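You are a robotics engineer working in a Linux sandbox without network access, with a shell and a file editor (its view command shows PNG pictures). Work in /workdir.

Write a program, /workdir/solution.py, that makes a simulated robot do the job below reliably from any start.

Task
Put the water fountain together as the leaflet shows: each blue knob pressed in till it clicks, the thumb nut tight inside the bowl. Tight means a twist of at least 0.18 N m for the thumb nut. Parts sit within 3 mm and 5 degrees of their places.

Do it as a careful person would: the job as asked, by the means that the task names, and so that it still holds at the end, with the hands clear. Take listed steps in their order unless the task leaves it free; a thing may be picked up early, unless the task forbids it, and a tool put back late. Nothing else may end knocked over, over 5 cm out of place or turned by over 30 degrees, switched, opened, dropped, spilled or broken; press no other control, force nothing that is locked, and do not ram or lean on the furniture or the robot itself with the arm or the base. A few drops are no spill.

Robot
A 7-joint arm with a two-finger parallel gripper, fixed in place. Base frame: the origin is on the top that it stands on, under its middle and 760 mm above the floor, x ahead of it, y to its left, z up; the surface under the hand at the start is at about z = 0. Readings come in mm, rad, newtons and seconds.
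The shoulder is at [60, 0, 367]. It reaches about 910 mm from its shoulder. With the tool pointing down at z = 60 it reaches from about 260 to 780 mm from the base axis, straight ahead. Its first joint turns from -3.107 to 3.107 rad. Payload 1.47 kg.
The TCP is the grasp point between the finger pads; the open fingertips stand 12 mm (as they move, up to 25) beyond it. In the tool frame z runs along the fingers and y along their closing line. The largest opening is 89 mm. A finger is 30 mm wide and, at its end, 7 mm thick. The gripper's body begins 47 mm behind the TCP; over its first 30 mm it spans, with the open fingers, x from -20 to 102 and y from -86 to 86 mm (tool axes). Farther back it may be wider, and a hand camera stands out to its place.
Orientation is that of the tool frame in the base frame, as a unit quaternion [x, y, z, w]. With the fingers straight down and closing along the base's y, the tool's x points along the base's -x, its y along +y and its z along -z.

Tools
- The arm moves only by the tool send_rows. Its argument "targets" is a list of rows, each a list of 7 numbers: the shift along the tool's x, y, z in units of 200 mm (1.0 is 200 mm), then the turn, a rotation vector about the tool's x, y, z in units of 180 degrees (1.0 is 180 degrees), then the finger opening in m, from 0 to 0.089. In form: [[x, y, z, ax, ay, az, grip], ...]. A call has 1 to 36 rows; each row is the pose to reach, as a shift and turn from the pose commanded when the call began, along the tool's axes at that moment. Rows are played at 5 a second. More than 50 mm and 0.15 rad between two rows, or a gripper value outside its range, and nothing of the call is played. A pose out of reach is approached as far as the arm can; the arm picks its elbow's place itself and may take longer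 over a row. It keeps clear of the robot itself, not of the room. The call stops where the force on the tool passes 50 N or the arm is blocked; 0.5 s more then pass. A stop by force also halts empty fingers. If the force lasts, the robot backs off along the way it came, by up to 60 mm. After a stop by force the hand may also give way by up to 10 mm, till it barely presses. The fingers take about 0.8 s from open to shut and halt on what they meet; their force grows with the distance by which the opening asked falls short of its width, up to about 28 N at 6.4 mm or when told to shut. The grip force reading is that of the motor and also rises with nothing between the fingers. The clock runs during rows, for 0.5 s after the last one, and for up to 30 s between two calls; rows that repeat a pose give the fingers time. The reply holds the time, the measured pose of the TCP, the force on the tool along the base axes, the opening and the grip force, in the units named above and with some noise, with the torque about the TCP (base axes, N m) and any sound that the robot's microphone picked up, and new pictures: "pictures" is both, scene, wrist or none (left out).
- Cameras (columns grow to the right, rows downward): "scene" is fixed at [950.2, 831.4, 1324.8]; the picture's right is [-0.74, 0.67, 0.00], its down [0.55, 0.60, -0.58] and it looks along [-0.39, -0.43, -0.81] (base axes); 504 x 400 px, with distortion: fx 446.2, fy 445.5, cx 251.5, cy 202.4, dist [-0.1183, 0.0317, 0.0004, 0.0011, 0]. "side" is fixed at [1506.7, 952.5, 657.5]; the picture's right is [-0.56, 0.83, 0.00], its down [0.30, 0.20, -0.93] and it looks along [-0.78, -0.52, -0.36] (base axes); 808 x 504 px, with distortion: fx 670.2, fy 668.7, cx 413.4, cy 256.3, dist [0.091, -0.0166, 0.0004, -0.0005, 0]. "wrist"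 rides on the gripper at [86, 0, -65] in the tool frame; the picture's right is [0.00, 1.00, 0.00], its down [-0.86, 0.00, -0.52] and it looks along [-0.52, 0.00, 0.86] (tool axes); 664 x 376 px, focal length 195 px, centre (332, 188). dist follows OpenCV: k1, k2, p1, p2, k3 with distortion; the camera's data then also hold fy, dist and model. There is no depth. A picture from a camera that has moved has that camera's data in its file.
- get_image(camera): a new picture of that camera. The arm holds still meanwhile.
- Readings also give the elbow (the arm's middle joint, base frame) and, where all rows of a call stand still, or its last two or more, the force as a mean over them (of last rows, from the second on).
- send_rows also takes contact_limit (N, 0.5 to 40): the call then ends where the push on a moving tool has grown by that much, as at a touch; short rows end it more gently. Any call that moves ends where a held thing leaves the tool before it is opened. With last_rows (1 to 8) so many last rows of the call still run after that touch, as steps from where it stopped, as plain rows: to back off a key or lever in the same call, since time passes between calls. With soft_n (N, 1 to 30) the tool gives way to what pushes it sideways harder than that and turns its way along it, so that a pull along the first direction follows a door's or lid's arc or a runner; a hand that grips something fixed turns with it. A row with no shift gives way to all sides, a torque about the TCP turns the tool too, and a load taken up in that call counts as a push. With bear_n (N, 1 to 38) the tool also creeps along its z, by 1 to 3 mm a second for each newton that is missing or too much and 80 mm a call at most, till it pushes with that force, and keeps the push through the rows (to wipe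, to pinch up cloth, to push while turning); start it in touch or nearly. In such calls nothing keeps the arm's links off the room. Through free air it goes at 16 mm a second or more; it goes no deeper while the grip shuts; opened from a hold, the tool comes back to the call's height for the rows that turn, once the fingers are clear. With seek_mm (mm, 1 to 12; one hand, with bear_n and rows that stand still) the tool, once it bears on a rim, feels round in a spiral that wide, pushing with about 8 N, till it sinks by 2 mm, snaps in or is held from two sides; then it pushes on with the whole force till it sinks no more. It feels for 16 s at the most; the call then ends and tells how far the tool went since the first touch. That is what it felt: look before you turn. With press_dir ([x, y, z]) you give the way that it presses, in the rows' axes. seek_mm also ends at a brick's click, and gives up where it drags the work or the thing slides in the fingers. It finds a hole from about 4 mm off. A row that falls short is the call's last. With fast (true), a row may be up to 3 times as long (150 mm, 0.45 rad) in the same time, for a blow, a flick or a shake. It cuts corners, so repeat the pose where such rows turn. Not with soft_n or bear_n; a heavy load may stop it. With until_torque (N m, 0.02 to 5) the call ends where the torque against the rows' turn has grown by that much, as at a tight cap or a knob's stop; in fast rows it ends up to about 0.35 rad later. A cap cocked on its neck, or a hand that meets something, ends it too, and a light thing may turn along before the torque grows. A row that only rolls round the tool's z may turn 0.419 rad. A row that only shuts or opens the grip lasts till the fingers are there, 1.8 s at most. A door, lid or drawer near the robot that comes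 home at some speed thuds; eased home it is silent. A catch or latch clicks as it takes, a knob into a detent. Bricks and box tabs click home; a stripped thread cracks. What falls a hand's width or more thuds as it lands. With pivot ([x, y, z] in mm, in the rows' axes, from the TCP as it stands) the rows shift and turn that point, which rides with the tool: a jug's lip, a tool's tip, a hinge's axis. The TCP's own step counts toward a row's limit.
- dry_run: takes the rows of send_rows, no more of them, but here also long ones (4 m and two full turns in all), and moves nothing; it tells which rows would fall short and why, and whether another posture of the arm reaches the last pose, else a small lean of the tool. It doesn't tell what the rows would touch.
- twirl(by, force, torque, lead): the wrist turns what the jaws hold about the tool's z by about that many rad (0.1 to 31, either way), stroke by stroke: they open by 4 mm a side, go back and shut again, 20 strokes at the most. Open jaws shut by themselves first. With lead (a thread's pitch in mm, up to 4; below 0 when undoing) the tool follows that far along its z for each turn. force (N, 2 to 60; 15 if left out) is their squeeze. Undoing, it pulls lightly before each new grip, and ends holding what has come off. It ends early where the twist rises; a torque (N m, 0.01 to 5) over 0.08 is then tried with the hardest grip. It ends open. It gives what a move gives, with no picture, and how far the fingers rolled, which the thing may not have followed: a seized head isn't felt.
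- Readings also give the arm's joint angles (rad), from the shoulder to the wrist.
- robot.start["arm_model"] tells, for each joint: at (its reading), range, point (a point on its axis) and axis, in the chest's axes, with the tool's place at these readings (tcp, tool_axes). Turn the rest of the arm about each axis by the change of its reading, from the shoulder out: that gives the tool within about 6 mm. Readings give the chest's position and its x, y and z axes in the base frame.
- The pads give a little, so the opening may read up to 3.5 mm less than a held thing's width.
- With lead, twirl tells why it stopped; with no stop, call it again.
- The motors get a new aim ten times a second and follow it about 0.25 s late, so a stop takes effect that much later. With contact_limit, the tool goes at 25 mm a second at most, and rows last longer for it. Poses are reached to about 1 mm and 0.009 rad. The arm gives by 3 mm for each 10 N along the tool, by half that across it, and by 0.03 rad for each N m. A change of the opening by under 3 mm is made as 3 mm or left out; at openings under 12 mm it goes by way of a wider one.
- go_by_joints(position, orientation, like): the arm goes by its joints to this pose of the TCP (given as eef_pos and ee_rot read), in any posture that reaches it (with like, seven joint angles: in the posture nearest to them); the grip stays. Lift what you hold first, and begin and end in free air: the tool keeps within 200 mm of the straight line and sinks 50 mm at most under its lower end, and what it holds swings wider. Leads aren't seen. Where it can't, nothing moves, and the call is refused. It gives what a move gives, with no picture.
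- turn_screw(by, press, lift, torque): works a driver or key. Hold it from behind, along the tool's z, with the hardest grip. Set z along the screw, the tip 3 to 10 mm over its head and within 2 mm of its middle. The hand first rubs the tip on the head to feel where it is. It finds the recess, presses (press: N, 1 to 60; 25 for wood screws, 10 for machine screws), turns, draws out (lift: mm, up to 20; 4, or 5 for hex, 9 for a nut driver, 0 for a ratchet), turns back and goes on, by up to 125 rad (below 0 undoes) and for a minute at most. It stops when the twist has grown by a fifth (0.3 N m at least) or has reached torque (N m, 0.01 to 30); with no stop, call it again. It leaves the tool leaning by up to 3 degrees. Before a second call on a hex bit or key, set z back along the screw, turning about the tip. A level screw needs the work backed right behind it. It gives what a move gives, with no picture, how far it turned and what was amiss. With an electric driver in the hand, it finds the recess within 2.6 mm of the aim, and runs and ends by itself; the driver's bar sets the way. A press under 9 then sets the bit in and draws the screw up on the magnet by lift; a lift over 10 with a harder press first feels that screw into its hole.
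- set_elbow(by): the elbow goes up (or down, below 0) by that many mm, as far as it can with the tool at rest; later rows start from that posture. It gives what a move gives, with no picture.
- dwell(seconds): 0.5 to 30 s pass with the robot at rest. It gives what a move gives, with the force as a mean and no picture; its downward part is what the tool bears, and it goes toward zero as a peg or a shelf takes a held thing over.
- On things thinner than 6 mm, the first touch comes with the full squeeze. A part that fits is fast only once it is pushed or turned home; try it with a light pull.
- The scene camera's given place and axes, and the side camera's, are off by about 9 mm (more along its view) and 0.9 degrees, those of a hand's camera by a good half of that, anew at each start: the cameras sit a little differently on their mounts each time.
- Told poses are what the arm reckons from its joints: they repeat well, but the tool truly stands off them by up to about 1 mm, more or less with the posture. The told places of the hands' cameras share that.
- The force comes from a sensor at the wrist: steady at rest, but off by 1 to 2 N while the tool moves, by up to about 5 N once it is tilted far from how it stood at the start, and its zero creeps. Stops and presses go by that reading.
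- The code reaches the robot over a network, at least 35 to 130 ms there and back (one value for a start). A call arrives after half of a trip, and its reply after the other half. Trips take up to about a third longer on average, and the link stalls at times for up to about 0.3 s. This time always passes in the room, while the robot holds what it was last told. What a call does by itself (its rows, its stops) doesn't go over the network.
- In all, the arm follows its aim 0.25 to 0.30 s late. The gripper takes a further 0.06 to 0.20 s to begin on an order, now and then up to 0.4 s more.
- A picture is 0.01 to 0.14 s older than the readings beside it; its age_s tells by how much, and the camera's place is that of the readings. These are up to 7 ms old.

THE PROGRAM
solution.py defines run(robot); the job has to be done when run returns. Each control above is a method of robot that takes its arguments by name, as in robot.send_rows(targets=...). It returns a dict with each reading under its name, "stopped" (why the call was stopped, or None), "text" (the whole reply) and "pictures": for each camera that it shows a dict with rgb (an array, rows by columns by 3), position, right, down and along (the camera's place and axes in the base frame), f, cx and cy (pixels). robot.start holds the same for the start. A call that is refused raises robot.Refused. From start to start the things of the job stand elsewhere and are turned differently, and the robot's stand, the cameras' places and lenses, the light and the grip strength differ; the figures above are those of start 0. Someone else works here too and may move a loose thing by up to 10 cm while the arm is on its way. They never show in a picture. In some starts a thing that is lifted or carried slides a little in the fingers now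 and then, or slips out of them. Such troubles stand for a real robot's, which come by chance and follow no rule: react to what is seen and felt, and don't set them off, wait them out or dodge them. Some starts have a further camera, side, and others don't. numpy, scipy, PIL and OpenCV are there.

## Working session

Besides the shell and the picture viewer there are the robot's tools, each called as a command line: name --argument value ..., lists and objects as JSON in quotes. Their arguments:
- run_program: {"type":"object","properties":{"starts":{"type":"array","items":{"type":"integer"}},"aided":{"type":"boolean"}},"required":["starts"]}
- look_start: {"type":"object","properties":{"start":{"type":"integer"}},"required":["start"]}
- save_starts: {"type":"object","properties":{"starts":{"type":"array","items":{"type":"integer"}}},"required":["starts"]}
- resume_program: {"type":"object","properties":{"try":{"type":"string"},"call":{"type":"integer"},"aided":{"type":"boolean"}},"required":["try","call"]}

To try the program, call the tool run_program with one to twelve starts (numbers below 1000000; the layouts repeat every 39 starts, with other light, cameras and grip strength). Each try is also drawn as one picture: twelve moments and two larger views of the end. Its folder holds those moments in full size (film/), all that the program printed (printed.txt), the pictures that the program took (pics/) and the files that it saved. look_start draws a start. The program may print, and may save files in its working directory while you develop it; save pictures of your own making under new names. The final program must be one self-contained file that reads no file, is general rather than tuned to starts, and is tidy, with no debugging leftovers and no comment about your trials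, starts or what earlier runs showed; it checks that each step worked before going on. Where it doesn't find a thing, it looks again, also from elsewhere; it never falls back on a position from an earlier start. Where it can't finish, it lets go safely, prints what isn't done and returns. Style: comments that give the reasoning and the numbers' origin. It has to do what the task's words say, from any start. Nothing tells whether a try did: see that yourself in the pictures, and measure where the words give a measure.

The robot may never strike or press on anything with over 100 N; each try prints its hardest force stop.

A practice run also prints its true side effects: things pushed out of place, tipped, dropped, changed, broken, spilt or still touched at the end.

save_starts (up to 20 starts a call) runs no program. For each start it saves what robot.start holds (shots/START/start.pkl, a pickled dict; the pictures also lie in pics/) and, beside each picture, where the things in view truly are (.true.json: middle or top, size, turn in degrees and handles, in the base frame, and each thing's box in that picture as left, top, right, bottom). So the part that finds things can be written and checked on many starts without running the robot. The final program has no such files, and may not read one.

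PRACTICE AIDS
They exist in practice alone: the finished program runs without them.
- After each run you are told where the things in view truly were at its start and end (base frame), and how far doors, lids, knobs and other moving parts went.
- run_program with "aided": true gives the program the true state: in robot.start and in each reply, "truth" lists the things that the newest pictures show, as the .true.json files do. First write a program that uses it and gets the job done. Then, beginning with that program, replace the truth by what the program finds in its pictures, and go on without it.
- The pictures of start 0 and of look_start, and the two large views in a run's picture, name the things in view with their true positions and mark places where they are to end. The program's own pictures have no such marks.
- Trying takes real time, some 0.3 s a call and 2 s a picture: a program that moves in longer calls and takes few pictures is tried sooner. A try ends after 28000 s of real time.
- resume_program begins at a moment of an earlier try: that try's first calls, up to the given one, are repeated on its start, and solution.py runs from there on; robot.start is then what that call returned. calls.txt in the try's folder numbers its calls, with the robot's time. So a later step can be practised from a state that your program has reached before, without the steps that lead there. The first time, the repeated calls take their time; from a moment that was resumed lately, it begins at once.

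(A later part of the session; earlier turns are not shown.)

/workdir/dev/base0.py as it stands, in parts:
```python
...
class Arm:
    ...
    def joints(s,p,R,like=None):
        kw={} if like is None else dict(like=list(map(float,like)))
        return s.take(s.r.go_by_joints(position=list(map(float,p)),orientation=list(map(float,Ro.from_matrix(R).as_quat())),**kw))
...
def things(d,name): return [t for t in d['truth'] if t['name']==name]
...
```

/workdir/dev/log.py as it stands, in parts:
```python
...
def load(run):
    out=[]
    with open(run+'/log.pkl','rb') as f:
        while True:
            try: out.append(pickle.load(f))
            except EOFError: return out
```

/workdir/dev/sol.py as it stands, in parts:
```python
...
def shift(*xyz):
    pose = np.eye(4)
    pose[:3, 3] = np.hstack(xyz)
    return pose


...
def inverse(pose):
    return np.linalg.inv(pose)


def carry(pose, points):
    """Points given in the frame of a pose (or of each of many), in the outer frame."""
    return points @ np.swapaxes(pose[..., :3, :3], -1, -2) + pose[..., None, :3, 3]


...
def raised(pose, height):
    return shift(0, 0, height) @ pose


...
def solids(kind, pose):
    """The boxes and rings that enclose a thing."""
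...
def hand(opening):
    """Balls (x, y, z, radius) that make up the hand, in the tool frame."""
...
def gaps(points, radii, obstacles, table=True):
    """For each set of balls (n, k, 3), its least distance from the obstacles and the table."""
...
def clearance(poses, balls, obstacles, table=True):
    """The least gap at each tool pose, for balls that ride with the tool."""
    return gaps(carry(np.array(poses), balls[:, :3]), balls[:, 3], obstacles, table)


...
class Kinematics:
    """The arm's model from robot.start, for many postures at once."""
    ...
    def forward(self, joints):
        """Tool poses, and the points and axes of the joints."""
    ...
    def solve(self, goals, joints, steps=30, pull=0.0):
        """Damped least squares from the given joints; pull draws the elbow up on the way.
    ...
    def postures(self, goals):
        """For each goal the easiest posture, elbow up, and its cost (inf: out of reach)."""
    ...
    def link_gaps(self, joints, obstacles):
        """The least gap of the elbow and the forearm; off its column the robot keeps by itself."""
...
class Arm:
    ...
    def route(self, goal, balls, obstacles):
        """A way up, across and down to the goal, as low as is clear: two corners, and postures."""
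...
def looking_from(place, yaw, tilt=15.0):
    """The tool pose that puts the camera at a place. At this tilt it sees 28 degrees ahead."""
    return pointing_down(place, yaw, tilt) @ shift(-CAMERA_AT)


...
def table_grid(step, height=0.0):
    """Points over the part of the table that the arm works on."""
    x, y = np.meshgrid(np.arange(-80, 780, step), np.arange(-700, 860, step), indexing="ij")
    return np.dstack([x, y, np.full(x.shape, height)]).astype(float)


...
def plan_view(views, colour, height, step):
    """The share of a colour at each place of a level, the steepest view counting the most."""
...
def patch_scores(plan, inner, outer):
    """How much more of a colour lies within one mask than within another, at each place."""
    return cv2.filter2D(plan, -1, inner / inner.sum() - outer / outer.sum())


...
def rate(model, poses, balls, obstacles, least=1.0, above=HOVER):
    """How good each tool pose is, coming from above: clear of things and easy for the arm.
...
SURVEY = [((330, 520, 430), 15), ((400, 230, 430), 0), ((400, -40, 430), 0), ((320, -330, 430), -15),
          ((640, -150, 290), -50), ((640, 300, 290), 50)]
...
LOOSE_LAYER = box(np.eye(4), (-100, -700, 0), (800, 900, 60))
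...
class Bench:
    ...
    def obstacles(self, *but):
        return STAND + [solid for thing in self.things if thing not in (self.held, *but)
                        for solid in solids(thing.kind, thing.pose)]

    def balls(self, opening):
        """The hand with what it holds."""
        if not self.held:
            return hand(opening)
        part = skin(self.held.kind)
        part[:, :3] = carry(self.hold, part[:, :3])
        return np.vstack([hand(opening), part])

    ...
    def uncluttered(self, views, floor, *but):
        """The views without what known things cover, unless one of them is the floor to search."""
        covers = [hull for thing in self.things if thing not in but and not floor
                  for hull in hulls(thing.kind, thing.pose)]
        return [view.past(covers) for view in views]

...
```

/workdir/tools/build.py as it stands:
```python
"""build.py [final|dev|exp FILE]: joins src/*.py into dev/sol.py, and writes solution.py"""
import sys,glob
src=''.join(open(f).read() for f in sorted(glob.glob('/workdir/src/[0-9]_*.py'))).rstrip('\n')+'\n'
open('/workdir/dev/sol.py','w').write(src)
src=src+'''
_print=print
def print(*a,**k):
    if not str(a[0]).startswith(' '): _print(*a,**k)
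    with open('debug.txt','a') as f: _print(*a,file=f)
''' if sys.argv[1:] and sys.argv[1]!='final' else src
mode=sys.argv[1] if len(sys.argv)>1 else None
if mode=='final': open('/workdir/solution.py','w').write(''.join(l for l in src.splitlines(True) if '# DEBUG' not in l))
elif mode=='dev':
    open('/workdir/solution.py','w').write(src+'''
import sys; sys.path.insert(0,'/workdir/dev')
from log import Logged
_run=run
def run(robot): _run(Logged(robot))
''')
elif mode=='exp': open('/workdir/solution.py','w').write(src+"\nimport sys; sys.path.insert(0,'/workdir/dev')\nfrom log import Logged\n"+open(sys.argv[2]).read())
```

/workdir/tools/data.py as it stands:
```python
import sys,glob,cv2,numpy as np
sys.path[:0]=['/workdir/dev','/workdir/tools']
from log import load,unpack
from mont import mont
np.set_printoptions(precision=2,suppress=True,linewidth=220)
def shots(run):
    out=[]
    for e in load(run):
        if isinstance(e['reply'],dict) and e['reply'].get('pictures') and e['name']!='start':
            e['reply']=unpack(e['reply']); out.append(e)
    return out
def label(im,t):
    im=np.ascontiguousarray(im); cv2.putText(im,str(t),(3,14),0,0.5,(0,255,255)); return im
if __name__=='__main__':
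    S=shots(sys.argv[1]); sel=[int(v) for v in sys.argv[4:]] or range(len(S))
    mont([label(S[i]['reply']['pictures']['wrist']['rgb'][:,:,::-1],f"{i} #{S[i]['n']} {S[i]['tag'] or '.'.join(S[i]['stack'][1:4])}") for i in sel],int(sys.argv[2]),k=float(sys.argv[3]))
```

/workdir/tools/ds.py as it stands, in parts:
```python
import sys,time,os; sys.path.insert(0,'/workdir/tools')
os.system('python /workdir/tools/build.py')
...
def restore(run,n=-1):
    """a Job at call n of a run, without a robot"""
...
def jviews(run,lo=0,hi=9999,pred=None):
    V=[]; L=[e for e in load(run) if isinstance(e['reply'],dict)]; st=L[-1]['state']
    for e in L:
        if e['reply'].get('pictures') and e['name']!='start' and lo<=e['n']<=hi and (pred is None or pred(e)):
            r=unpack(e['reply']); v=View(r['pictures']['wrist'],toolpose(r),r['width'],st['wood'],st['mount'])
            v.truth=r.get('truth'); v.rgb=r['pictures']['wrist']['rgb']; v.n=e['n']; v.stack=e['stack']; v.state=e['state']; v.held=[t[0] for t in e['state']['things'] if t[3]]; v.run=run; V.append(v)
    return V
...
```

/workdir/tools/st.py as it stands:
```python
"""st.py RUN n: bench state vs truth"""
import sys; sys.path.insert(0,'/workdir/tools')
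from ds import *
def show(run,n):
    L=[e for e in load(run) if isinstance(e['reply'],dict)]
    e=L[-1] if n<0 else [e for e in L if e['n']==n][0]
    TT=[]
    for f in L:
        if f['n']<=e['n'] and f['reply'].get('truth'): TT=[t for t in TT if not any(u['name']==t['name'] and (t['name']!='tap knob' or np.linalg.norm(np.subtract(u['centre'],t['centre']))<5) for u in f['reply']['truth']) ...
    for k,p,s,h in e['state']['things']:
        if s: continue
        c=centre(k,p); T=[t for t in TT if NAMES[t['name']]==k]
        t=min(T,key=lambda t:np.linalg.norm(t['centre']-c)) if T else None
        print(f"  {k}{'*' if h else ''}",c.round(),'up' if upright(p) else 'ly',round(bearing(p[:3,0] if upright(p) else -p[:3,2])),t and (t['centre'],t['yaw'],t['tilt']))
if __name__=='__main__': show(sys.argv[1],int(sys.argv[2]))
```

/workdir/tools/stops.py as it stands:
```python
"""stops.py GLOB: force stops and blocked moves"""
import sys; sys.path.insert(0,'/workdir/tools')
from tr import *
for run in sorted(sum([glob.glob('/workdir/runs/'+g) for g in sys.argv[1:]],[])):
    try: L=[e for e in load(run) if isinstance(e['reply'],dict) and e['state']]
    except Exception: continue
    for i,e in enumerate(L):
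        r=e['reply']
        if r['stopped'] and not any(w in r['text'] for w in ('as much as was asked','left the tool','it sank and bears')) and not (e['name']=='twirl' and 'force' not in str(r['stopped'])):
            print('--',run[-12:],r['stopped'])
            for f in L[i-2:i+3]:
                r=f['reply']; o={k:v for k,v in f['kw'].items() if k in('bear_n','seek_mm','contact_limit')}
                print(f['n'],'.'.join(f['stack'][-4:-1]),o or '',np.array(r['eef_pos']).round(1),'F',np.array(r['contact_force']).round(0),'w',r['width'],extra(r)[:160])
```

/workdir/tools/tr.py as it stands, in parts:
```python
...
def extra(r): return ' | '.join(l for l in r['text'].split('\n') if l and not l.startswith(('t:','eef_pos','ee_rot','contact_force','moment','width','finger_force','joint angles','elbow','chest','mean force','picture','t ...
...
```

View /tmp/o.png

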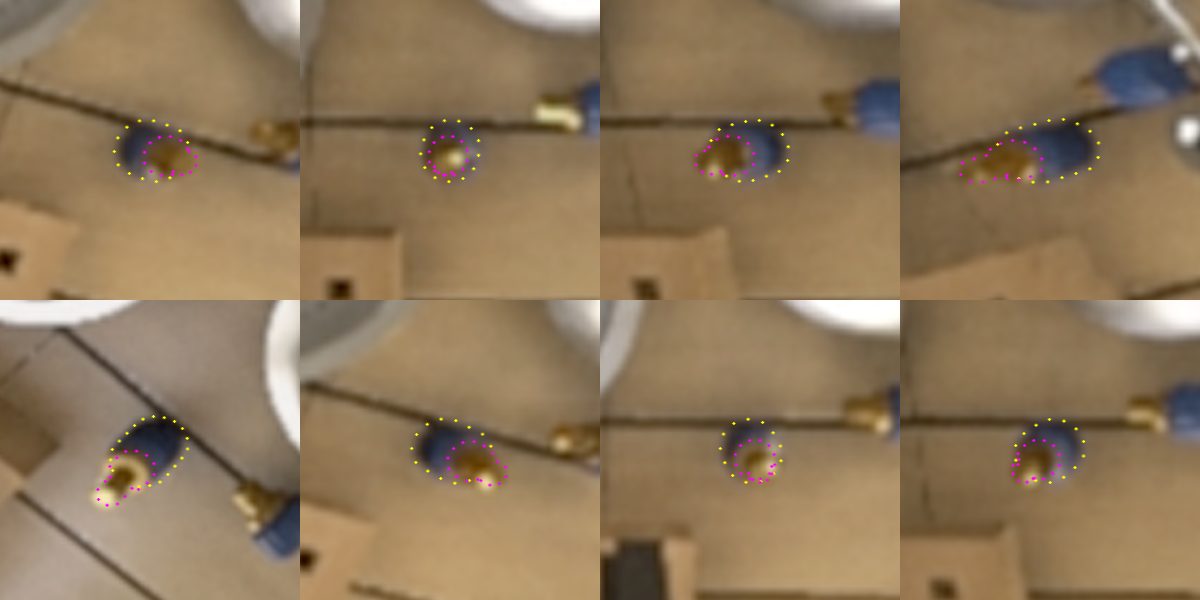

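```bash
cd /workdir; cat > /tmp/a.py <<'E'
import sys; sys.path.insert(0,'/workdir/tools')
from ds import *
run='runs/027_start267'
V=jviews(run,153,204)
J=restore(run,204); B=J.bench
for n in (6,12,18):
  vs=B.uncluttered(V[:n],0)
  step=3
  x, y = np.mgrid[-33:34, -33:34] * step
  plan=plan_view(vs,'blue',11.3,3); across=np.hypot(x,y); radius=11
  sc=patch_scores(plan,across <= radius, (across > radius + 3) & (across < radius + 14))
  grid=table_grid(3)[...,:2]; out=[]
  for _ in range(8):
    b=np.unravel_index(sc.argmax(),sc.shape); out.append((grid[b].tolist(),round(float(sc[b]),3))); sc[np.linalg.norm(grid-grid[b],axis=2)<20]=0
  print(out)
E
python /tmp/a.py; python tools/tr.py runs/027_start267 278 290 knob | cut -c1-260; python tools/st.py runs/027_start267 287
```

```text
[([319.0, 260.0], 0.075), ([13.0, 32.0], 0.015), ([4.0, -43.0], 0.009), ([19.0, -118.0], 0.008), ([406.0, -70.0], 0.007), ([31.0, 50.0], 0.005), ([340.0, 200.0], 0.004), ([4.0, -133.0], 0.002)]
[([316.0, 260.0], 0.075), ([13.0, 32.0], 0.015), ([4.0, -43.0], 0.009), ([382.0, 449.0], 0.008), ([19.0, -118.0], 0.008), ([31.0, 50.0], 0.005), ([406.0, -70.0], 0.004), ([340.0, 200.0], 0.003)]
[([319.0, 260.0], 0.073), ([-5.0, 59.0], 0.029), ([1.0, -55.0], 0.025), ([-11.0, -109.0], 0.024), ([-29.0, -118.0], 0.009), ([22.0, -61.0], 0.008), ([16.0, 62.0], 0.006), ([-2.0, 80.0], 0.005)]
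278 479s look_from.go.travel  [472.1  38.6 217.9] F [-0.4  0.3 -0.1] w 8.1  
279 481s look_from.go.travel  [386.1  -6.9 223.7] F [-0.3  0.2 -0.3] w 8.1  
280 481s look_from.look.send  [386.   -6.9 223.6] F [-0.3  0.2 -0.3] w 8.1  knob[ 0.9 -1.  -0. ] t0 knob[ 1.2 -1.  -0. ] t0 knob[ 0.8 -0.8 -1.3] t70
281 484s look_from.go.travel  [250.7 171.2 164.6] F [-0.1  0.4 -0.4] w 8.1  
282 485s travel.line.send  [250.1 170.4 134.3] F [-0.6  0.6 -0.2] w 8.1  
283 486s look_from.look.send  [250.2 170.5 134.4] F [-0.6  0.5 -0.3] w 8.1  knob[ 0.9 -1.  -0. ] t0 knob[ 1.2 -1.  -0. ] t0 knob[ 0.8 -0.8 -1.3] t70
284 487s take.go.travel  [330.2 159.3 134.4] F [-0.5  0.3 -0.6] w 8.1  
285 489s take.jaws.send  [330.2 159.3 134.3] F [-0.4  0.3 -0.5] w 28.8  
286 490s take.look.send  [330.2 159.3 134.3] F [-0.4  0.4 -0.5] w 28.8  knob[ 0.9 -1.  -0. ] t0 knob[ 1.2 -1.  -0. ] t0 knob[ 0.8 -0.8 -1.3] t70
287 490s take.line.send  [330.8 160.7 134.5] F [-0.5  0.2 -0.5] w 28.8  
288 492s take.line.send {'contact_limit': 6} [331.3 161.7 113.2] F [-1.1  1.4  0.7] w 28.8 stopped in row 2: the force on the tool changed by as much as was asked; the commanded pose now lies on the row's line, as far along as the tool got 
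289 494s let_go.jaws.send  [330.9 160.4 113.3] F [-0.7  1.3  0.2] w 36.8  
290 496s let_go.line.send  [330.9 159.9 218.5] F [-0.6  0.3 -0.5] w 36.8  
  leaflet [190. 457.   0.] up 83 ([94.0, 471.0, 133.0], 82.0, 0)
  lid [430. 213.  33.] up 0 ([430.0, 212.0, 33.0], 90.0, 0)
  bowl [ 269. -200.   38.] up 0 ([269.0, -199.0, 38.0], 74.0, 0)
  sieve [385. 375.  16.] up 0 ([385.0, 375.0, 16.0], 90.0, 0)
  nut [ 274. -379.   16.] ly 83 ([273.0, -380.0, 16.0], -6.0, 93)
  holder [260. 390.  10.] up 91 ([260.0, 390.0, 10.0], 180.0, 0)
  washer [ 335. -378.    4.] up 0 ([333.0, -379.0, 4.0], 8.0, 0)
  knob [333. 177.  11.] ly 84 ([333.0, 175.0, 10.0], 99.0, 70)
```

```bash
cd /workdir; cat > /tmp/a.py <<'E'
import sys; sys.path.insert(0,'/workdir/tools')
from ds import *
run='runs/027_start267'
J=restore(run,288); B=J.bench; A=J.arm
print(A.pose.round(2), A.reply['moment'])
H=hand(28.8)
for t in B.things:
    ob=solids(t.kind,t.pose)
    P=carry(A.pose,H[:,:3])
    g=gaps(P[:,None],np.zeros(1),ob,table=False)-H[:,3]
    k=g.argmin(); print(t.kind,t.pose[:3,3].round(),g[k].round(1),H[k].round(1),P[k].round(), carry(inverse(A.pose),np.array([(t.pose@shift(0,0,34))[:3,3]])).round(1))
for dz in (0,-10,-20,-30,-40,-50,-60,-70,-80):
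    print(dz,clearance([raised(A.pose,dz)],H,B.obstacles(B.things[-1]),table=False).round(1))
E
python /tmp/a.py; python tools/stops.py 'runs/02[4-7]*' | grep -v "lower\|twirl\|press" | head -30
```

```text
[[  0.09   1.     0.02 331.3 ]
 [  0.97  -0.1    0.2  161.7 ]
 [  0.21   0.    -0.98 113.2 ]
 [  0.     0.     0.     1.  ]] [-0.11, -0.15, 0.05]
leaflet [190. 457.   0.] 179.2 [ 15.  -56.4 -36.3   0. ] [276. 174. 152.] [[ 258.2 -169.4  134.5]]
foot [399.  41.   0.] 75.0 [-45.   0. -85.  24.] [325. 100. 187.] [[-127.6   78.6   54.4]]
cross [399.  41.  99.] 9.5 [-15.   56.4 -36.3   0. ] [385. 134. 146.] [[-107.2   79.   -42.4]]
knob [399. 133. 125.] 0.1 [-15.   59.4 -48.3   0. ] [388. 132. 158.] [[-12.2  70.5 -49.1]]
knob [399. -51. 125.] inf [-15.  -14.4  24.7   0. ] [316. 154.  86.] [[-191.5   87.7  -86.7]]
lid [430. 213.   0.] 67.2 [15.  21.4 24.7  0. ] [355. 179.  92.] [[43.3 92.9 90.4]]
bowl [ 269. -200.    0.] inf [-15.  -14.4  24.7   0. ] [316. 154.  86.] [[-373.9  -27.4    2.2]]
sieve [385. 375.   0.] inf [-15.  -14.4  24.7   0. ] [316. 154.  86.] [[196.2  32.3 122.3]]
nut [ 277. -355.   17.] inf [-15.  -14.4  24.7   0. ] [316. 154.  86.] [[-561.9   -5.8  -17.9]]
holder [260. 390.   0.] inf [-15.  -14.4  24.7   0. ] [316. 154.  86.] [[199.2 -92.8 122.4]]
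washer [ 335. -378.    0.] inf [-15.  -14.4  24.7   0. ] [316. 154.  86.] [[-542.    54.5  -32.8]]
knob [334. 194.  11.] inf [-15.  -14.4  24.7   0. ] [316. 154.  86.] [[-22.1  -0.8  99.5]]
0 [0.1]
-10 [0.1]
-20 [0.9]
-30 [0.9]
-40 [0.9]
-50 [1.7]
-60 [5.]
-70 [5.4]
-80 [5.7]
```

```bash
cd /workdir; cat > /tmp/a.py <<'E'
import sys; sys.path.insert(0,'/workdir/tools')
from tr import *
run='runs/027_start267'
for e in load(run):
    if 1214<=e['n']<=1230:
        r=e['reply']
        if isinstance(r,str): print('REF',r); continue
        kw={k:np.round(v,2).tolist() for k,v in e['kw'].items() if k in('position','like')}
        print(e['n'],'.'.join(e['stack'][-4:]),np.round(r['eef_pos']),np.round(r['joint angles'],2),np.round(r['elbow']),kw,extra(r)[:400])
m=load(run)[0]['reply']['arm_model']
print(np.round(m['range'],2).tolist())
E
python /tmp/a.py
```

```text
1214 find_sockets.look_from.go.travel [472.  38. 218.] [ 0.05 -0.07 -0.06  2.5   0.45  0.65 -1.44] [ 93.  -1. 663.] {'position': [471.9, 38.61, 218.3], 'like': [-0.01, -0.06, 0.0, 2.49, 0.46, 0.66, -1.44]} 
1215 find_sockets.look_from.go.travel [385.  -8. 224.] [-0.23 -0.31 -0.03  2.72  0.6   0.83 -2.  ] [ 20.   7. 662.] {'position': [385.9, -7.74, 223.74], 'like': [-0.24, -0.31, -0.02, 2.72, 0.6, 0.83, -2.0]} 
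1216 find_sockets.look_from.look.send [386.  -8. 224.] [-0.23 -0.31 -0.03  2.72  0.6   0.83 -2.  ] [ 21.   7. 662.] {} 
1217 glance.look_from.go.travel [503. -85. 200.] [-0.23  0.12  0.07  2.3  -0.11  0.72 -1.74] [146. -17. 651.] {'position': [502.22, -85.05, 199.92], 'like': [-0.12, 0.12, -0.05, 2.3, -0.09, 0.71, -1.76]} 
1218 glance.look_from.go.travel [321. -64. 197.] [-0.01 -0.65 -0.08  3.08 -0.78  0.6  -1.52] [-76.  -3. 632.] {'position': [321.22, -63.48, 196.45], 'like': [-0.01, -0.65, -0.07, 3.08, -0.77, 0.6, -1.52]} 
1219 go.travel.line.send [322. -64. 137.] [-0.29 -0.28  0.09  3.03 -1.27  0.32 -1.06] [ 33.  13. 663.] {} 
1220 glance.look_from.look.send [321. -64. 136.] [-0.28 -0.28  0.09  3.03 -1.27  0.32 -1.07] [ 33.  13. 663.] {} 
1221 go.travel.line.send [321. -63. 256.] [ 0.09 -0.87 -0.09  3.01 -0.6   0.88 -1.69] [-129.  -22.  596.] {} 
1222 step.take.go.travel [ 574. -122.  502.] [-0.7  -0.38  0.31  2.34 -1.44 -0.01 -1.04] [ 22.  53. 657.] {'position': [573.81, -121.59, 502.27], 'like': [-0.74, -0.39, 0.34, 2.34, -1.45, -0.02, -1.02]} 
1223 step.take.go.travel [384. -98. 327.] [-1.22 -0.85  0.57  2.72 -2.13 -0.59 -0.51] [ 20. 188. 594.] {'position': [251.28, -102.32, 256.45], 'like': [-1.53, -1.11, 0.72, 2.86, -2.34, -0.91, -0.33]} the forearm leant on something, up to 88 N | hardest press of base, trunk or arm so far: 74 N | stops so far: 1 | stopped: the arm was blocked (forearm on the robot's body); the commanded pose is now the measured one
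1224 put_on.let_go.jaws.send [384. -98. 328.] [-1.22 -0.85  0.57  2.72 -2.13 -0.59 -0.5 ] [ 21. 189. 593.] {} the forearm leant on something, up to 48 N | hardest press of base, trunk or arm so far: 74 N | stops so far: 1
1225 put_on.let_go.line.send [384. -98. 380.] [-1.33 -0.92  0.57  2.57 -2.21 -0.78 -0.42] [ 39. 206. 581.] {} the forearm leant on something, up to 22 N | hardest press of base, trunk or arm so far: 74 N | stops so far: 1
1226 glance.look_from.go.travel [562.  44. 554.] [-0.67 -0.5   0.42  2.25 -1.71 -0.33 -0.05] [ -3.  78. 647.] {'position': [561.6, 44.66, 553.47], 'like': [-0.68, -0.5, 0.43, 2.25, -1.72, -0.34, -0.04]} hardest press of base, trunk or arm so far: 74 N | stops so far: 1
1227 glance.look_from.go.travel [654. 204. 594.] [-0.05 -0.09  0.3   1.93 -1.24  0.11  0.36] [ 84.  14. 663.] {'position': [654.13, 204.19, 594.06], 'like': [-0.03, -0.09, 0.28, 1.93, -1.23, 0.11, 0.35]} hardest press of base, trunk or arm so far: 74 N | stops so far: 1
1228 glance.look_from.go.travel [546. 393. 483.] [ 0.22  0.02  0.54  1.9  -0.76  0.56  0.74] [104.  37. 659.] {'position': [544.79, 395.02, 481.83], 'like': [0.61, 0.02, 0.14, 1.91, -0.75, 0.56, 0.74]} hardest press of base, trunk or arm so far: 74 N | stops so far: 1
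1229 glance.look_from.go.travel [266. 502. 345.] [ 1.22  0.13  0.05  1.88 -0.27  1.    1.13] [ 88.  84. 651.] {'position': [266.01, 502.85, 344.96], 'like': [1.26, 0.13, 0.0, 1.88, -0.26, 1.0, 1.13]} hardest press of base, trunk or arm so far: 74 N | stops so far: 1
1230 glance.look_from.look.send [266. 502. 346.] [ 1.22  0.13  0.05  1.88 -0.27  1.01  1.13] [ 89.  85. 651.] {} hardest press of base, trunk or arm so far: 74 N | stops so far: 1
[[-3.05, 3.05], [-2.02, 2.06], [-3.05, 3.05], [-0.05, 3.16], [-3.05, 3.05], [-1.66, 3.11], [-3.05, 3.05]]
```

```bash
cd /workdir; cat > /tmp/a.py <<'E'
import sys; sys.path.insert(0,'/workdir/tools')
from tr import *
rows=[]
def dist(K,q):
    T,P,_=K.forward(q)
    al=np.linspace(0,1,11)[:,None]
    line=P[:,3:4]*(1-al)+P[:,5:6]*al
    z=np.clip(line[...,2],0,367)
    d=np.sqrt((line[...,0]-60)**2+line[...,1]**2+(line[...,2]-z)**2)
    return d,P,T
for run in sorted(glob.glob('runs/02[4-7]*')):
    L=[e for e in load(run) if isinstance(e['reply'],dict)]
    K=Kinematics(L[0]['reply']); q=np.array([e['reply']['joint angles'] for e in L])
    d,P,T=dist(K,q); k=d.min(1).argmin()
    print(run[5:],L[k]['n'],d[k].round(),q[k].round(2),'.'.join(L[k]['stack'][2:5]))
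    if '267' in run:
        for n in (1218,1219,1221,1222,1223,1225):
            k=[e['n'] for e in L].index(n); print('   ',n,d[k].round(),P[k,[1,3,4,5,6]].round().tolist())
        print(dist(K,np.array([[-1.53, -1.11, 0.72, 2.86, -2.34, -0.91, -0.33]]))[0].round())
print(K.points.round(),K.axes.round(2),K.rest)
E
python /tmp/a.py
```

```text
024_start214 254 [298. 270. 244. 220. 200. 185. 175. 172. 177. 187. 204.] [ 0.88 -0.17  0.    2.92 -0.16  0.35  1.05] take.go.travel
024_start215 204 [298. 268. 239. 213. 189. 170. 155. 148. 150. 159. 175.] [ 0.89 -0.3  -0.02  3.02  0.15  0.44 -1.96] take.look_from.look
024_start216 134 [298. 267. 237. 209. 184. 162. 146. 137. 136. 145. 160.] [ 0.76 -0.32  0.03  3.07  0.02  0.31  0.01] take.look_from.look
025_start234 316 [298. 270. 245. 222. 203. 189. 180. 178. 183. 194. 210.] [-0.58 -0.07 -0.02  2.9  -0.01  0.31  1.51] take.look.send
025_start237 485 [298. 267. 238. 211. 186. 165. 149. 141. 141. 150. 166.] [-0.36 -0.22  0.04  3.05  0.04  0.31  1.48] take.look.send
025_start240 302 [298. 269. 241. 216. 194. 176. 164. 159. 161. 171. 187.] [-0.32 -0.23  0.02  2.98  0.01  0.39 -2.13] line.send
025_start241 270 [298. 267. 237. 209. 184. 162. 145. 136. 135. 144. 159.] [ 0.46 -0.52  0.32  3.07  1.06  0.63  1.17] take.look_from.go
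025_start242 262 [298. 268. 240. 214. 191. 172. 159. 153. 155. 164. 180.] [ 0.73 -0.56 -0.01  3.   -0.67  0.74 -1.24] lay_down.lower.go
025_start249 180 [298. 270. 243. 219. 199. 183. 173. 169. 173. 184. 200.] [ 0.8  -0.19  0.1   2.94 -0.14  0.37  1.28] line.send
026_start235 58 [298. 267. 237. 209. 183. 161. 144. 135. 134. 142. 158.] [ 0.05 -0.47 -0.03  3.08 -0.02  0.53 -0.74] fasten.settle.press
026_start250 60 [298. 266. 236. 207. 180. 157. 139. 128. 126. 134. 150.] [ 0.2  -0.49  0.    3.1  -0.03  0.51 -0.59] fasten.settle.press
026_start251 133 [298. 269. 242. 217. 195. 178. 166. 162. 165. 175. 191.] [ 1.09 -0.26  0.06  2.97 -0.59  0.72 -0.63] take.look_from.look
026_start252 316 [298. 270. 245. 222. 203. 189. 180. 178. 183. 194. 210.] [-0.89 -0.08 -0.    2.9   0.01  0.31  1.46] take.look.send
026_start253 146 [298. 270. 244. 220. 200. 185. 175. 172. 176. 187. 203.] [ 0.86 -0.17  0.03  2.92 -0.15  0.35  1.06] take.jaws.send
026_start255 106 [298. 267. 237. 209. 183. 161. 144. 134. 133. 141. 157.] [ 0.76 -0.33  0.02  3.08  0.03  0.32 -0.05] take.look_from.go
027_start264 335 [298. 271. 247. 225. 207. 194. 187. 186. 192. 204. 220.] [-0.56 -0.04 -0.06  2.87 -0.    0.32 -1.4 ] take.look.send
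027_start265 144 [298. 267. 239. 212. 187. 167. 152. 145. 145. 154. 170.] [ 0.73 -0.29  0.01  3.04  0.16  0.35 -1.01] take.go.travel
027_start266 322 [298. 270. 244. 221. 202. 187. 178. 175. 180. 191. 207.] [-0.72 -0.08 -0.01  2.91 -0.    0.31  1.37] take.line.send
027_start267 1153 [298. 266. 236. 207. 180. 156. 138. 127. 125. 133. 148.] [-0.51 -0.4   0.    3.11  0.01  0.43  1.32] take.go.travel
    1218 [298. 267. 237. 208. 182. 160. 143. 133. 132. 140. 156.] [[60.0, 0.0, 367.0], [-75.0, -3.0, 632.0], [206.0, -13.0, 422.0], [206.0, -13.0, 422.0], [290.0, -9.0, 332.0]]
    1219 [298. 268. 239. 212. 189. 169. 154. 147. 148. 157. 173.] [[60.0, 0.0, 367.0], [33.0, 13.0, 663.0], [230.0, -35.0, 376.0], [230.0, -35.0, 376.0], [292.0, -9.0, 273.0]]
    1221 [298. 268. 240. 214. 190. 171. 157. 151. 152. 162. 178.] [[60.0, 0.0, 367.0], [-129.0, -22.0, 596.0], [200.0, -2.0, 476.0], [200.0, -2.0, 476.0], [290.0, -8.0, 392.0]]
    1222 [298. 287. 280. 278. 280. 286. 297. 311. 328. 348. 370.] [[60.0, 0.0, 367.0], [22.0, 53.0, 657.0], [336.0, -91.0, 596.0], [336.0, -91.0, 596.0], [450.0, -62.0, 559.0]]
    1223 [298. 275. 255. 239. 227. 220. 218. 222. 232. 246. 264.] [[60.0, 0.0, 367.0], [20.0, 188.0, 594.0], [241.0, -79.0, 542.0], [241.0, -79.0, 542.0], [295.0, -46.0, 436.0]]
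    1225 [298. 279. 264. 253. 247. 246. 249. 258. 270. 287. 306.] [[60.0, 0.0, 367.0], [39.0, 206.0, 580.0], [246.0, -76.0, 598.0], [246.0, -76.0, 598.0], [295.0, -46.0, 488.0]]
[[298. 271. 247. 226. 208. 196. 189. 188. 194. 206. 223.]]
027_start268 91 [298. 266. 236. 207. 181. 158. 140. 129. 127. 135. 151.] [ 0.86 -0.38 -0.07  3.1   0.08  0.37 -0.96] line.send
027_start274 292 [298. 267. 237. 208. 182. 160. 143. 133. 132. 140. 155.] [ 0.06 -0.56 -0.    3.09 -0.03  0.6  -0.71] fasten.settle.press
[[ 60.   0. 367.]
 [ 60.   0. 367.]
 [ 91.   5. 658.]
 [136.  32. 653.]
 [411. 202. 517.]
 [411. 202. 517.]
 [475. 242. 420.]] [[ 0.    0.    1.  ]
 [-0.15  0.99  0.  ]
 [ 0.1   0.02  0.99]
 [-0.51  0.86  0.04]
 [ 0.69  0.44 -0.58]
 [-0.54  0.84 -0.  ]
 [ 0.    0.   -1.  ]] [ 0.15  0.11  0.38  2.09 -0.05  0.95 -2.58]
```

```bash
cd /workdir; ls runs/027_start267 runs/027_start267/film; python - <<'E'
import cv2
a=cv2.imread('start0/pics/000_side.png'); b=cv2.imread('start0/pics/000_scene.png')
print(a.shape,b.shape)
import numpy as np
a=cv2.resize(a,None,fx=1.4,fy=1.4); b=cv2.resize(b,None,fx=1.764,fy=1.764)
h=min(a.shape[0],b.shape[0]); cv2.imwrite('/tmp/o.png',np.hstack([a[:h,200:900],b[:h]]))
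E
```

```text
runs/027_start267:
calls.txt
debug.txt
film
film.png
log.pkl
pics
printed.txt
solution.py

runs/027_start267/film:
00_0s.png
01_78s.png
02_133s.png
03_259s.png
04_400s.png
05_693s.png
06_856s.png
07_1170s.png
08_1448s.png
09_1978s.png
10_2313s.png
11_2646s.png
(504, 808, 3) (400, 504, 3)
```

View /tmp/o.png

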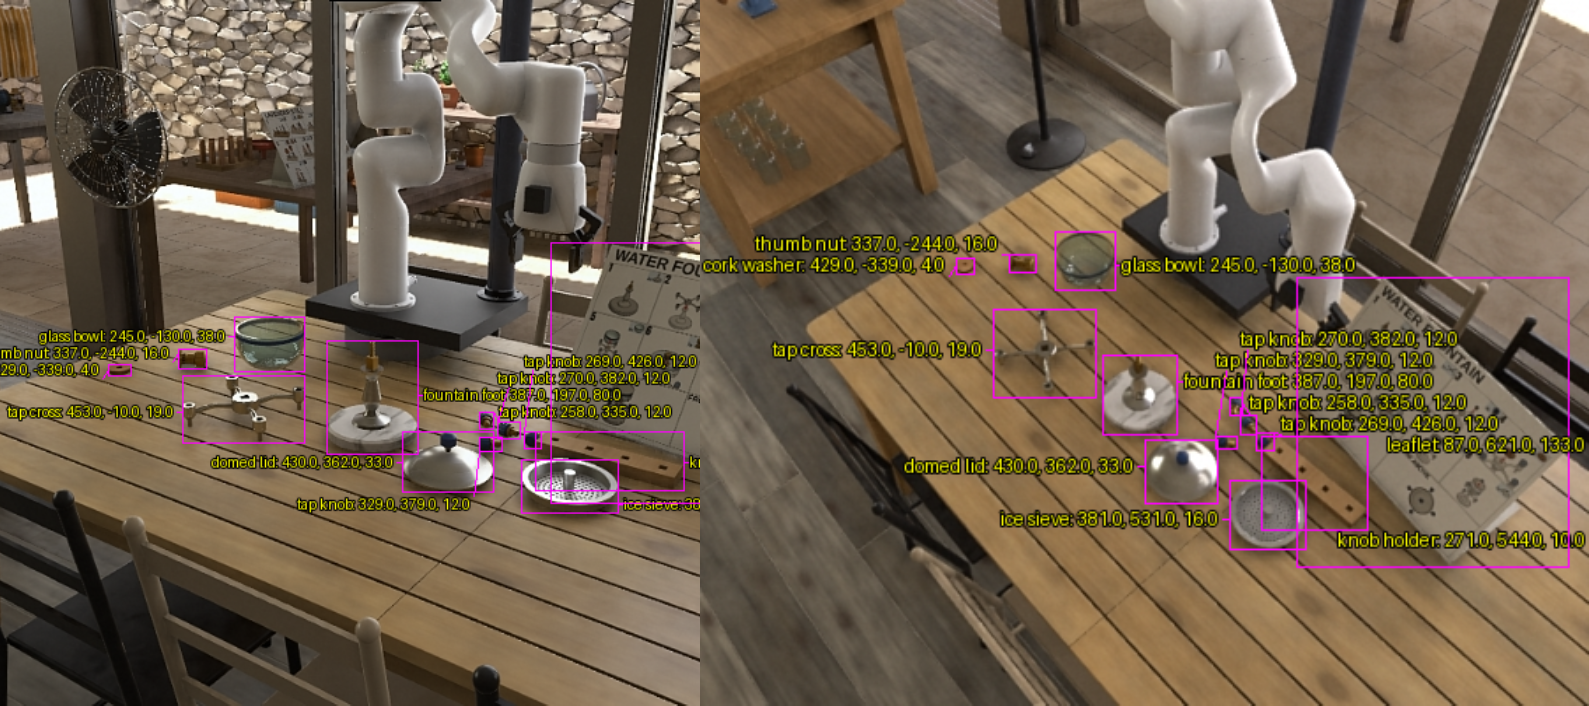

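```bash
cd /workdir; cat > /tmp/a.py <<'E'
import sys; sys.path.insert(0,'/workdir/tools')
from tr import *
import pickle
rows=[]
for run in sorted(glob.glob('runs/0*')):
    if not os.path.exists(run+'/log.pkl'): continue
    try: L=[e for e in load(run) if isinstance(e['reply'],dict)]
    except Exception as ex: print(run,ex); continue
    K=Kinematics(L[0]['reply']); q=np.array([e['reply']['joint angles'] for e in L])
    T,P,A=K.forward(q)
    for k,e in enumerate(L):
        t=e['reply']['text']
        rows.append((run[5:],e['n'],q[k],P[k],A[k],"robot's body" in t, 'leant' in t))
        if "robot's body" in t or ('leant' in t): print(run,e['n'],q[k].round(2),P[k,3].round(),extra(e['reply'])[:170])
pickle.dump(rows,open('/tmp/postures.pkl','wb'))
print(len(rows))
E
python /tmp/a.py
```

```text
runs/018_start103 184 [ 0.98  0.24  0.02  2.71 -0.36  0.7  -0.13] [126. 100. 640.] out of reach, approached as far as the arm can: row 1 (row 1: the arm would meet the robot's body; short by 16.0 mm and 0.0 rad)
runs/018_start103 214 [ 0.78  0.24  0.21  2.72 -0.45  0.71 -0.08] [138.  91. 640.] out of reach, approached as far as the arm can: row 1 (row 1: the arm would meet the robot's body; short by 15.0 mm and 0.0 rad)
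runs/018_start103 244 [ 0.8   0.24  0.17  2.71 -0.42  0.71 -0.08] [137.  93. 639.] out of reach, approached as far as the arm can: row 1 (row 1: the arm would meet the robot's body; short by 18.0 mm and 0.0 rad)
runs/018_start103 274 [ 0.78  0.24  0.2   2.71 -0.45  0.72 -0.07] [138.  93. 639.] out of reach, approached as far as the arm can: row 1 (row 1: the arm would meet the robot's body; short by 16.0 mm and 0.0 rad)
runs/018_start103 304 [ 0.77  0.24  0.21  2.71 -0.44  0.72 -0.08] [139.  91. 639.] out of reach, approached as far as the arm can: row 1 (row 1: the arm would meet the robot's body; short by 16.0 mm and 0.0 rad)
runs/018_start103 334 [ 0.77  0.25  0.2   2.71 -0.44  0.72 -0.06] [140.  93. 638.] out of reach, approached as far as the arm can: row 1 (row 1: the arm would meet the robot's body; short by 18.0 mm and 0.0 rad)
runs/018_start103 364 [ 0.78  0.24  0.2   2.72 -0.44  0.71 -0.08] [139.  92. 639.] out of reach, approached as far as the arm can: row 1 (row 1: the arm would meet the robot's body; short by 18.0 mm and 0.0 rad)
runs/018_start103 394 [ 0.77  0.24  0.21  2.71 -0.44  0.72 -0.07] [139.  91. 639.] out of reach, approached as far as the arm can: row 1 (row 1: the arm would meet the robot's body; short by 16.0 mm and 0.0 rad)
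runs/018_start103 424 [ 1.01  0.23 -0.01  2.72 -0.36  0.7  -0.14] [124. 101. 640.] out of reach, approached as far as the arm can: row 1 (row 1: the arm would meet the robot's body; short by 16.0 mm and 0.0 rad)
runs/018_start103 454 [ 0.77  0.23  0.21  2.73 -0.46  0.71 -0.08] [136.  89. 641.] out of reach, approached as far as the arm can: row 1 (row 1: the arm would meet the robot's body; short by 16.0 mm and 0.0 rad)
runs/018_start103 484 [ 0.99  0.23  0.    2.72 -0.36  0.69 -0.13] [125.  99. 640.] out of reach, approached as far as the arm can: row 1 (row 1: the arm would meet the robot's body; short by 16.0 mm and 0.0 rad)
runs/018_start103 514 [ 0.77  0.24  0.21  2.71 -0.44  0.72 -0.07] [138.  92. 639.] out of reach, approached as far as the arm can: row 1 (row 1: the arm would meet the robot's body; short by 16.0 mm and 0.0 rad)
runs/018_start103 544 [ 0.77  0.24  0.21  2.71 -0.44  0.72 -0.08] [139.  92. 639.] out of reach, approached as far as the arm can: row 1 (row 1: the arm would meet the robot's body; short by 16.0 mm and 0.0 rad)
runs/018_start103 574 [ 0.77  0.25  0.2   2.71 -0.44  0.72 -0.07] [140.  92. 639.] out of reach, approached as far as the arm can: row 1 (row 1: the arm would meet the robot's body; short by 18.0 mm and 0.0 rad)
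runs/018_start103 604 [ 0.77  0.24  0.21  2.71 -0.45  0.72 -0.07] [139.  92. 639.] out of reach, approached as far as the arm can: row 1 (row 1: the arm would meet the robot's body; short by 18.0 mm and 0.0 rad)
runs/027_start267 1223 [-1.22 -0.85  0.57  2.72 -2.13 -0.59 -0.51] [ 20. 188. 594.] the forearm leant on something, up to 88 N | hardest press of base, trunk or arm so far: 74 N | stops so far: 1 | stopped: the arm was blocked (forearm on the robot's bod
runs/027_start267 1224 [-1.22 -0.85  0.57  2.72 -2.13 -0.59 -0.5 ] [ 21. 190. 593.] the forearm leant on something, up to 48 N | hardest press of base, trunk or arm so far: 74 N | stops so far: 1
runs/027_start267 1225 [-1.33 -0.92  0.57  2.57 -2.21 -0.78 -0.42] [ 39. 206. 580.] the forearm leant on something, up to 22 N | hardest press of base, trunk or arm so far: 74 N | stops so far: 1
29747
```

```bash
cd /workdir; cat > /tmp/a.py <<'E'
import pickle, numpy as np
np.set_printoptions(suppress=True,linewidth=160)
rows=pickle.load(open('/tmp/postures.pkl','rb'))
P=np.array([r[3] for r in rows]); A=np.array([r[4] for r in rows]); Q=np.array([r[2] for r in rows])
pole=np.array([-115,165])
bad=[k for k,r in enumerate(rows) if r[6]]
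for t in (-110,-70,0,70,110):
    X=P[:,3]+t*A[:,3]; d=np.linalg.norm(X[:,:2]-pole,axis=1)
    o=np.argsort(d)[:8]
    print(t,'bad',d[bad].round(),'lowest',[(rows[k][0][-8:],rows[k][1],int(d[k])) for k in o])
print(np.percentile(Q,[0,0.1,1,50,99,99.9,100],axis=0).round(2))
E
python /tmp/a.py; grep -rl "leant" runs/*/calls.txt runs/*/printed.txt 2>/dev/null | head
```

```text
-110 bad [77. 77. 74.] lowest [('start267', 1225, 73), ('7_start9', 333, 75), ('start267', 1224, 76), ('start267', 1223, 77), ('start249', 442, 80), ('7_start9', 332, 81), ('7_start9', 331, 81), ('start249', 441, 91)]
-70 bad [ 91.  91. 102.] lowest [('start267', 1223, 91), ('start267', 1224, 91), ('start267', 1225, 102), ('7_start9', 333, 104), ('7_start9', 332, 104), ('7_start9', 331, 104), ('start241', 437, 109), ('start249', 442, 110)]
0 bad [137. 138. 159.] lowest [('start267', 1547, 104), ('start241', 437, 109), ('_start51', 7, 115), ('_start47', 30, 117), ('_start47', 33, 117), ('start237', 490, 122), ('start130', 263, 123), ('start130', 349, 123)]
70 bad [194. 195. 220.] lowest [('start267', 1547, 52), ('start103', 374, 63), ('start196', 516, 63), ('_start51', 8, 63), ('start103', 9, 63), ('_start42', 7, 63), ('_start49', 8, 63), ('_start41', 6, 63)]
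110 bad [228. 229. 255.] lowest [('_start51', 8, 23), ('_start42', 7, 23), ('_start49', 8, 23), ('_start41', 6, 23), ('_start45', 7, 23), ('_start46', 8, 23), ('_start39', 6, 24), ('_start44', 7, 24)]
[[-2.16 -1.62 -2.11  0.32 -2.21 -1.48 -3.07]
 [-1.46 -1.19 -0.84  0.84 -1.64 -0.28 -2.95]
 [-1.23 -0.96 -0.16  1.13 -0.79  0.15 -2.57]
 [ 0.19  0.16  0.    2.3   0.    0.8   0.02]
 [ 1.3   1.12  0.38  3.    1.09  2.15  2.68]
 [ 1.46  1.24  1.25  3.09  1.86  2.35  2.97]
 [ 1.65  1.48  2.18  3.11  2.61  2.56  3.07]]
```

```bash
cd /workdir; python tools/tr.py runs/027_start266 158 176 | cut -c1-220; cat runs/027_start266/printed.txt; python - <<'E'
import sys; sys.path.insert(0,'/workdir/tools')
from ds import *
J=restore('runs/027_start266',165); B=J.bench; A=J.arm
print(A.pose.round(2),A.joints)
for place,yaw in SURVEY:
    poses=[looking_from(np.add(place,other),yaw) for other in ((0, 0, 0), (50, 0, 0), (100, 0, 50))]
    sc=rate(A.model,poses,hand(A.width),B.obstacles(),least=12,above=30)
    try: r=A.route(poses[np.argmax(np.isfinite(sc))],B.balls(A.width),B.obstacles()+[LOOSE_LAYER]); r=r[0][:,2,3]
    except Trouble as e: r=e
    print(place,sc.round(1),r)
print(A.model.link_gaps(A.joints[None],B.obstacles()))
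for h in np.arange(A.pose[2,3],520,30):
    T=A.pose.copy(); T[2,3]=h
    q,ok=A.model.solve(T[None],[A.joints],14); print(h.round(),q.round(2),ok)
E
```

```text
158 256s take.look.send  [324. 620.  63.] F [ 0.1 -0.5  0.1] w 35.2  foot[-0.8 -0.5 -0. ] t0 y0.3
159 256s take.line.send  [324. 620.  63.] F [ 0.1 -0.3  0.1] w 35.2  
160 258s take.line.send {'contact_limit': 6} [324.2 620.4  27.9] F [-0.3 -0.3  0.2] w 35.2  
161 260s take.jaws.send  [324.2 620.4  28. ] F [ 0.2 -0.3  0.2] w 22.8  
162 262s step.line.send  [323.7 620.1 133.3] F [ 0.6 -0.4 -0.3] w 22.8  
163 264s travel.line.send  [324.4 620.5 223.1] F [ 0.2 -0.4  0.1] w 0.0 heard: thud | stopped in row 4: the held thing left the tool; the commanded pose is now the measured one 
164 265s let_go.jaws.send  [324.4 620.5 223.2] F [ 0.2 -0.5 -0.1] w 8.0  
165 269s let_go.line.send  [323.9 619.2 328.6] F [ 0.4 -0.4  0. ] w 8.0  
166 271s let_go.jaws.send  [323.9 619.3 328.3] F [ 0.2 -0.4  0. ] w 16.0  
167 272s let_go.line.send  [323.9 619.3 328.3] F [ 0.2 -0.4  0. ] w 16.0 out of reach, approached as far as the arm can: row 1 (row 1: the arm is stretched; short by 10.0 mm and 0.017 rad) 
168 274s look_from.go.travel  [462.1 501.9 377.1] F [ 0.  -0.5 -0.2] w 16.0  
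169 275s look_from.go.travel  [265.8 502.3 345.5] F [ 0.6 -0.4  0.1] w 16.0  
170 276s look_from.look.send  [265.5 502.7 345. ] F [ 0.2 -0.   0.1] w 16.0  foot[-0.8 -0.5 -0. ] t0 y0.3
171 279s look_from.go.travel  [333.7 230.  345. ] F [ 0.2 -0.2  0.3] w 16.0  
172 279s look_from.look.send  [333.7 230.  344.9] F [ 0.2 -0.2  0.3] w 16.0  foot[-0.8 -0.5 -0. ] t0 y0.3
173 281s look_from.go.travel  [362.7  81.6 348.9] F [-0.1 -0.5  0.4] w 16.0  
174 282s look_from.go.travel  [333.4 -39.  345. ] F [ 0.  -0.3  0.1] w 16.0  
175 284s look_from.look.send  [334.3 -39.9 345. ] F [ 0.  -0.2  0.1] w 16.0  foot[-0.8 -0.5 -0. ] t0 y0.3
176 286s look_from.go.travel  [ 465.3 -275.2  394.2] F [ 0.  -0.4  0.3] w 16.0  
With the knob: a part slipped out of the fingers.
With the knob: the arm cannot look over the table.
With the knob: a part slipped out of the fingers.
With the nut: a part slipped out of the fingers.
The fountain is put together.
[[ -0.25  -0.97  -0.01 323.9 ]
 [ -0.97   0.25  -0.06 619.2 ]
 [  0.06  -0.    -1.   328.6 ]
 [  0.     0.     0.     1.  ]] [ 1.33  1.23 -1.52  0.32  1.39  1.93  2.82]
(330, 520, 430) [-0.3 -0.3 -0.3] [328.6  344.96]
(400, 230, 430) [-0.3 -0.3 -0.3] [328.6  344.96]
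(400, -40, 430) [-0.3 -0.2 -0.2] [328.6  344.96]
(320, -330, 430) [-0.3 -0.3 -0.3] [328.6  344.96]
(640, -150, 290) [-0.3 -0.3 -0.3] [328.6  204.96]
(640, 300, 290) [-0.3 -0.3 -0.3] [328.6  204.96]
[190.18]
329.0 [[ 1.35  1.23 -1.52  0.35  1.38  1.93  2.8 ]] [ True]
359.0 [[ 1.33  1.11 -1.06  0.36  0.93  1.89  2.83]] [False]
389.0 [[ 1.32  1.09 -1.19  0.32  1.05  1.98  2.82]] [False]
419.0 [[ 1.32  1.05 -1.18  0.32  1.02  2.03  2.8 ]] [False]
449.0 [[ 1.31  1.01 -1.16  0.32  0.99  2.08  2.79]] [False]
479.0 [[ 1.32  0.97 -1.15  0.32  0.95  2.12  2.77]] [False]
509.0 [[ 1.32  0.93 -1.15  0.32  0.92  2.16  2.75]] [False]
```

```bash
cd /workdir; python tools/tr.py runs/027_start266 232 239 knob | cut -c1-260;  python tools/tr.py runs/027_start267 359 366 knob | cut -c1-260; python tools/tr.py runs/027_start267 147 151 knob | cut -c1-260; python tools/tr.py runs/027_start267 217 221 knob | cut -c1-260
```

```text
232 379s take.line.send  [251.4 438.2  62.3] F [ 0.3 -0.3 -0.2] w 47.2  
233 381s take.line.send {'contact_limit': 6} [251.1 438.3  27.4] F [ 0.  -0.5  0. ] w 47.2  
234 382s take.jaws.send  [251.1 438.3  27.6] F [ 0.1 -0.4  0.4] w 35.6  
235 384s step.line.send  [251.3 437.7 132.3] F [-0.2 -0.7 -0.7] w 35.6  
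236 387s lower.go.travel  [471.4 279.6 133.9] F [-0.1 -0.4 -0.2] w 25.2  
237 389s let_go.jaws.send  [472.  278.7 132.9] F [ 0.  -0.4 -0.4] w 33.6 heard: thud 
238 391s let_go.line.send  [471.6 279.  237.4] F [ 0.  -0.1 -0.4] w 33.6  
239 394s look_from.go.travel  [266.5 502.5 345. ] F [-0.1 -0.1 -0.1] w 33.6  
359 609s take.line.send  [330.4 163.3  62.6] F [-0.4  0.6 -0.1] w 34.0  
360 610s take.line.send {'contact_limit': 6} [331.  163.6  27.7] F [-0.6  0.4 -0.1] w 34.0  
361 612s take.jaws.send  [331.1 163.6  27.8] F [-0.7  0.4  0.2] w 23.2  
362 614s step.line.send  [330.6 162.9 133. ] F [-0.3  0.7 -0.7] w 23.2  
363 615s travel.line.send  [330.1 163.1 222.6] F [-0.5  0.5 -0.2] w 16.8  
364 617s let_go.jaws.send  [330.8 163.3 222.9] F [-0.4  0.6 -0.4] w 25.3 heard: thud 
365 619s let_go.line.send  [330.7 162.7 328. ] F [-0.5  0.5 -0.3] w 25.3  
366 620s look_from.go.travel  [347.7 235.2 344. ] F [-0.5  0.6  0. ] w 25.3  
147 251s take.line.send  [299.8 278.2  62.9] F [-0.1 -0.1 -0.3] w 34.7  
148 253s take.line.send {'contact_limit': 6} [299.7 278.2  27.8] F [-0.1 -0.1  0. ] w 34.7  
149 254s take.jaws.send  [299.7 278.2  27.9] F [-0.1 -0.3  0.1] w 22.8  
150 256s step.line.send  [299.1 278.1 116.8] F [ 0.   0.  -0.4] w 0.0 stopped in row 6: the held thing left the tool; the commanded pose is now the measured one 
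151 257s let_go.jaws.send  [299.2 278.3 116.5] F [-0.  -0.  -0.4] w 8.1  
217 374s take.line.send  [332.9 194.8  64.5] F [-0.1 -0.1  0.1] w 34.7  
218 376s take.line.send {'contact_limit': 6} [332.5 195.5  28.8] F [ 0.   0.4 -0.3] w 34.7  
219 377s take.jaws.send  [332.6 195.5  28.9] F [-0.   0.3  0. ] w 22.8  
220 379s step.line.send  [332.1 194.5 134. ] F [-0.2  0.  -0.2] w 0.0 stopped in row 7: the held thing left the tool; the commanded pose is now the measured one 
221 380s let_go.jaws.send  [332.2 194.9 134.2] F [ 0.   0.3 -0.1] w 8.1  
```

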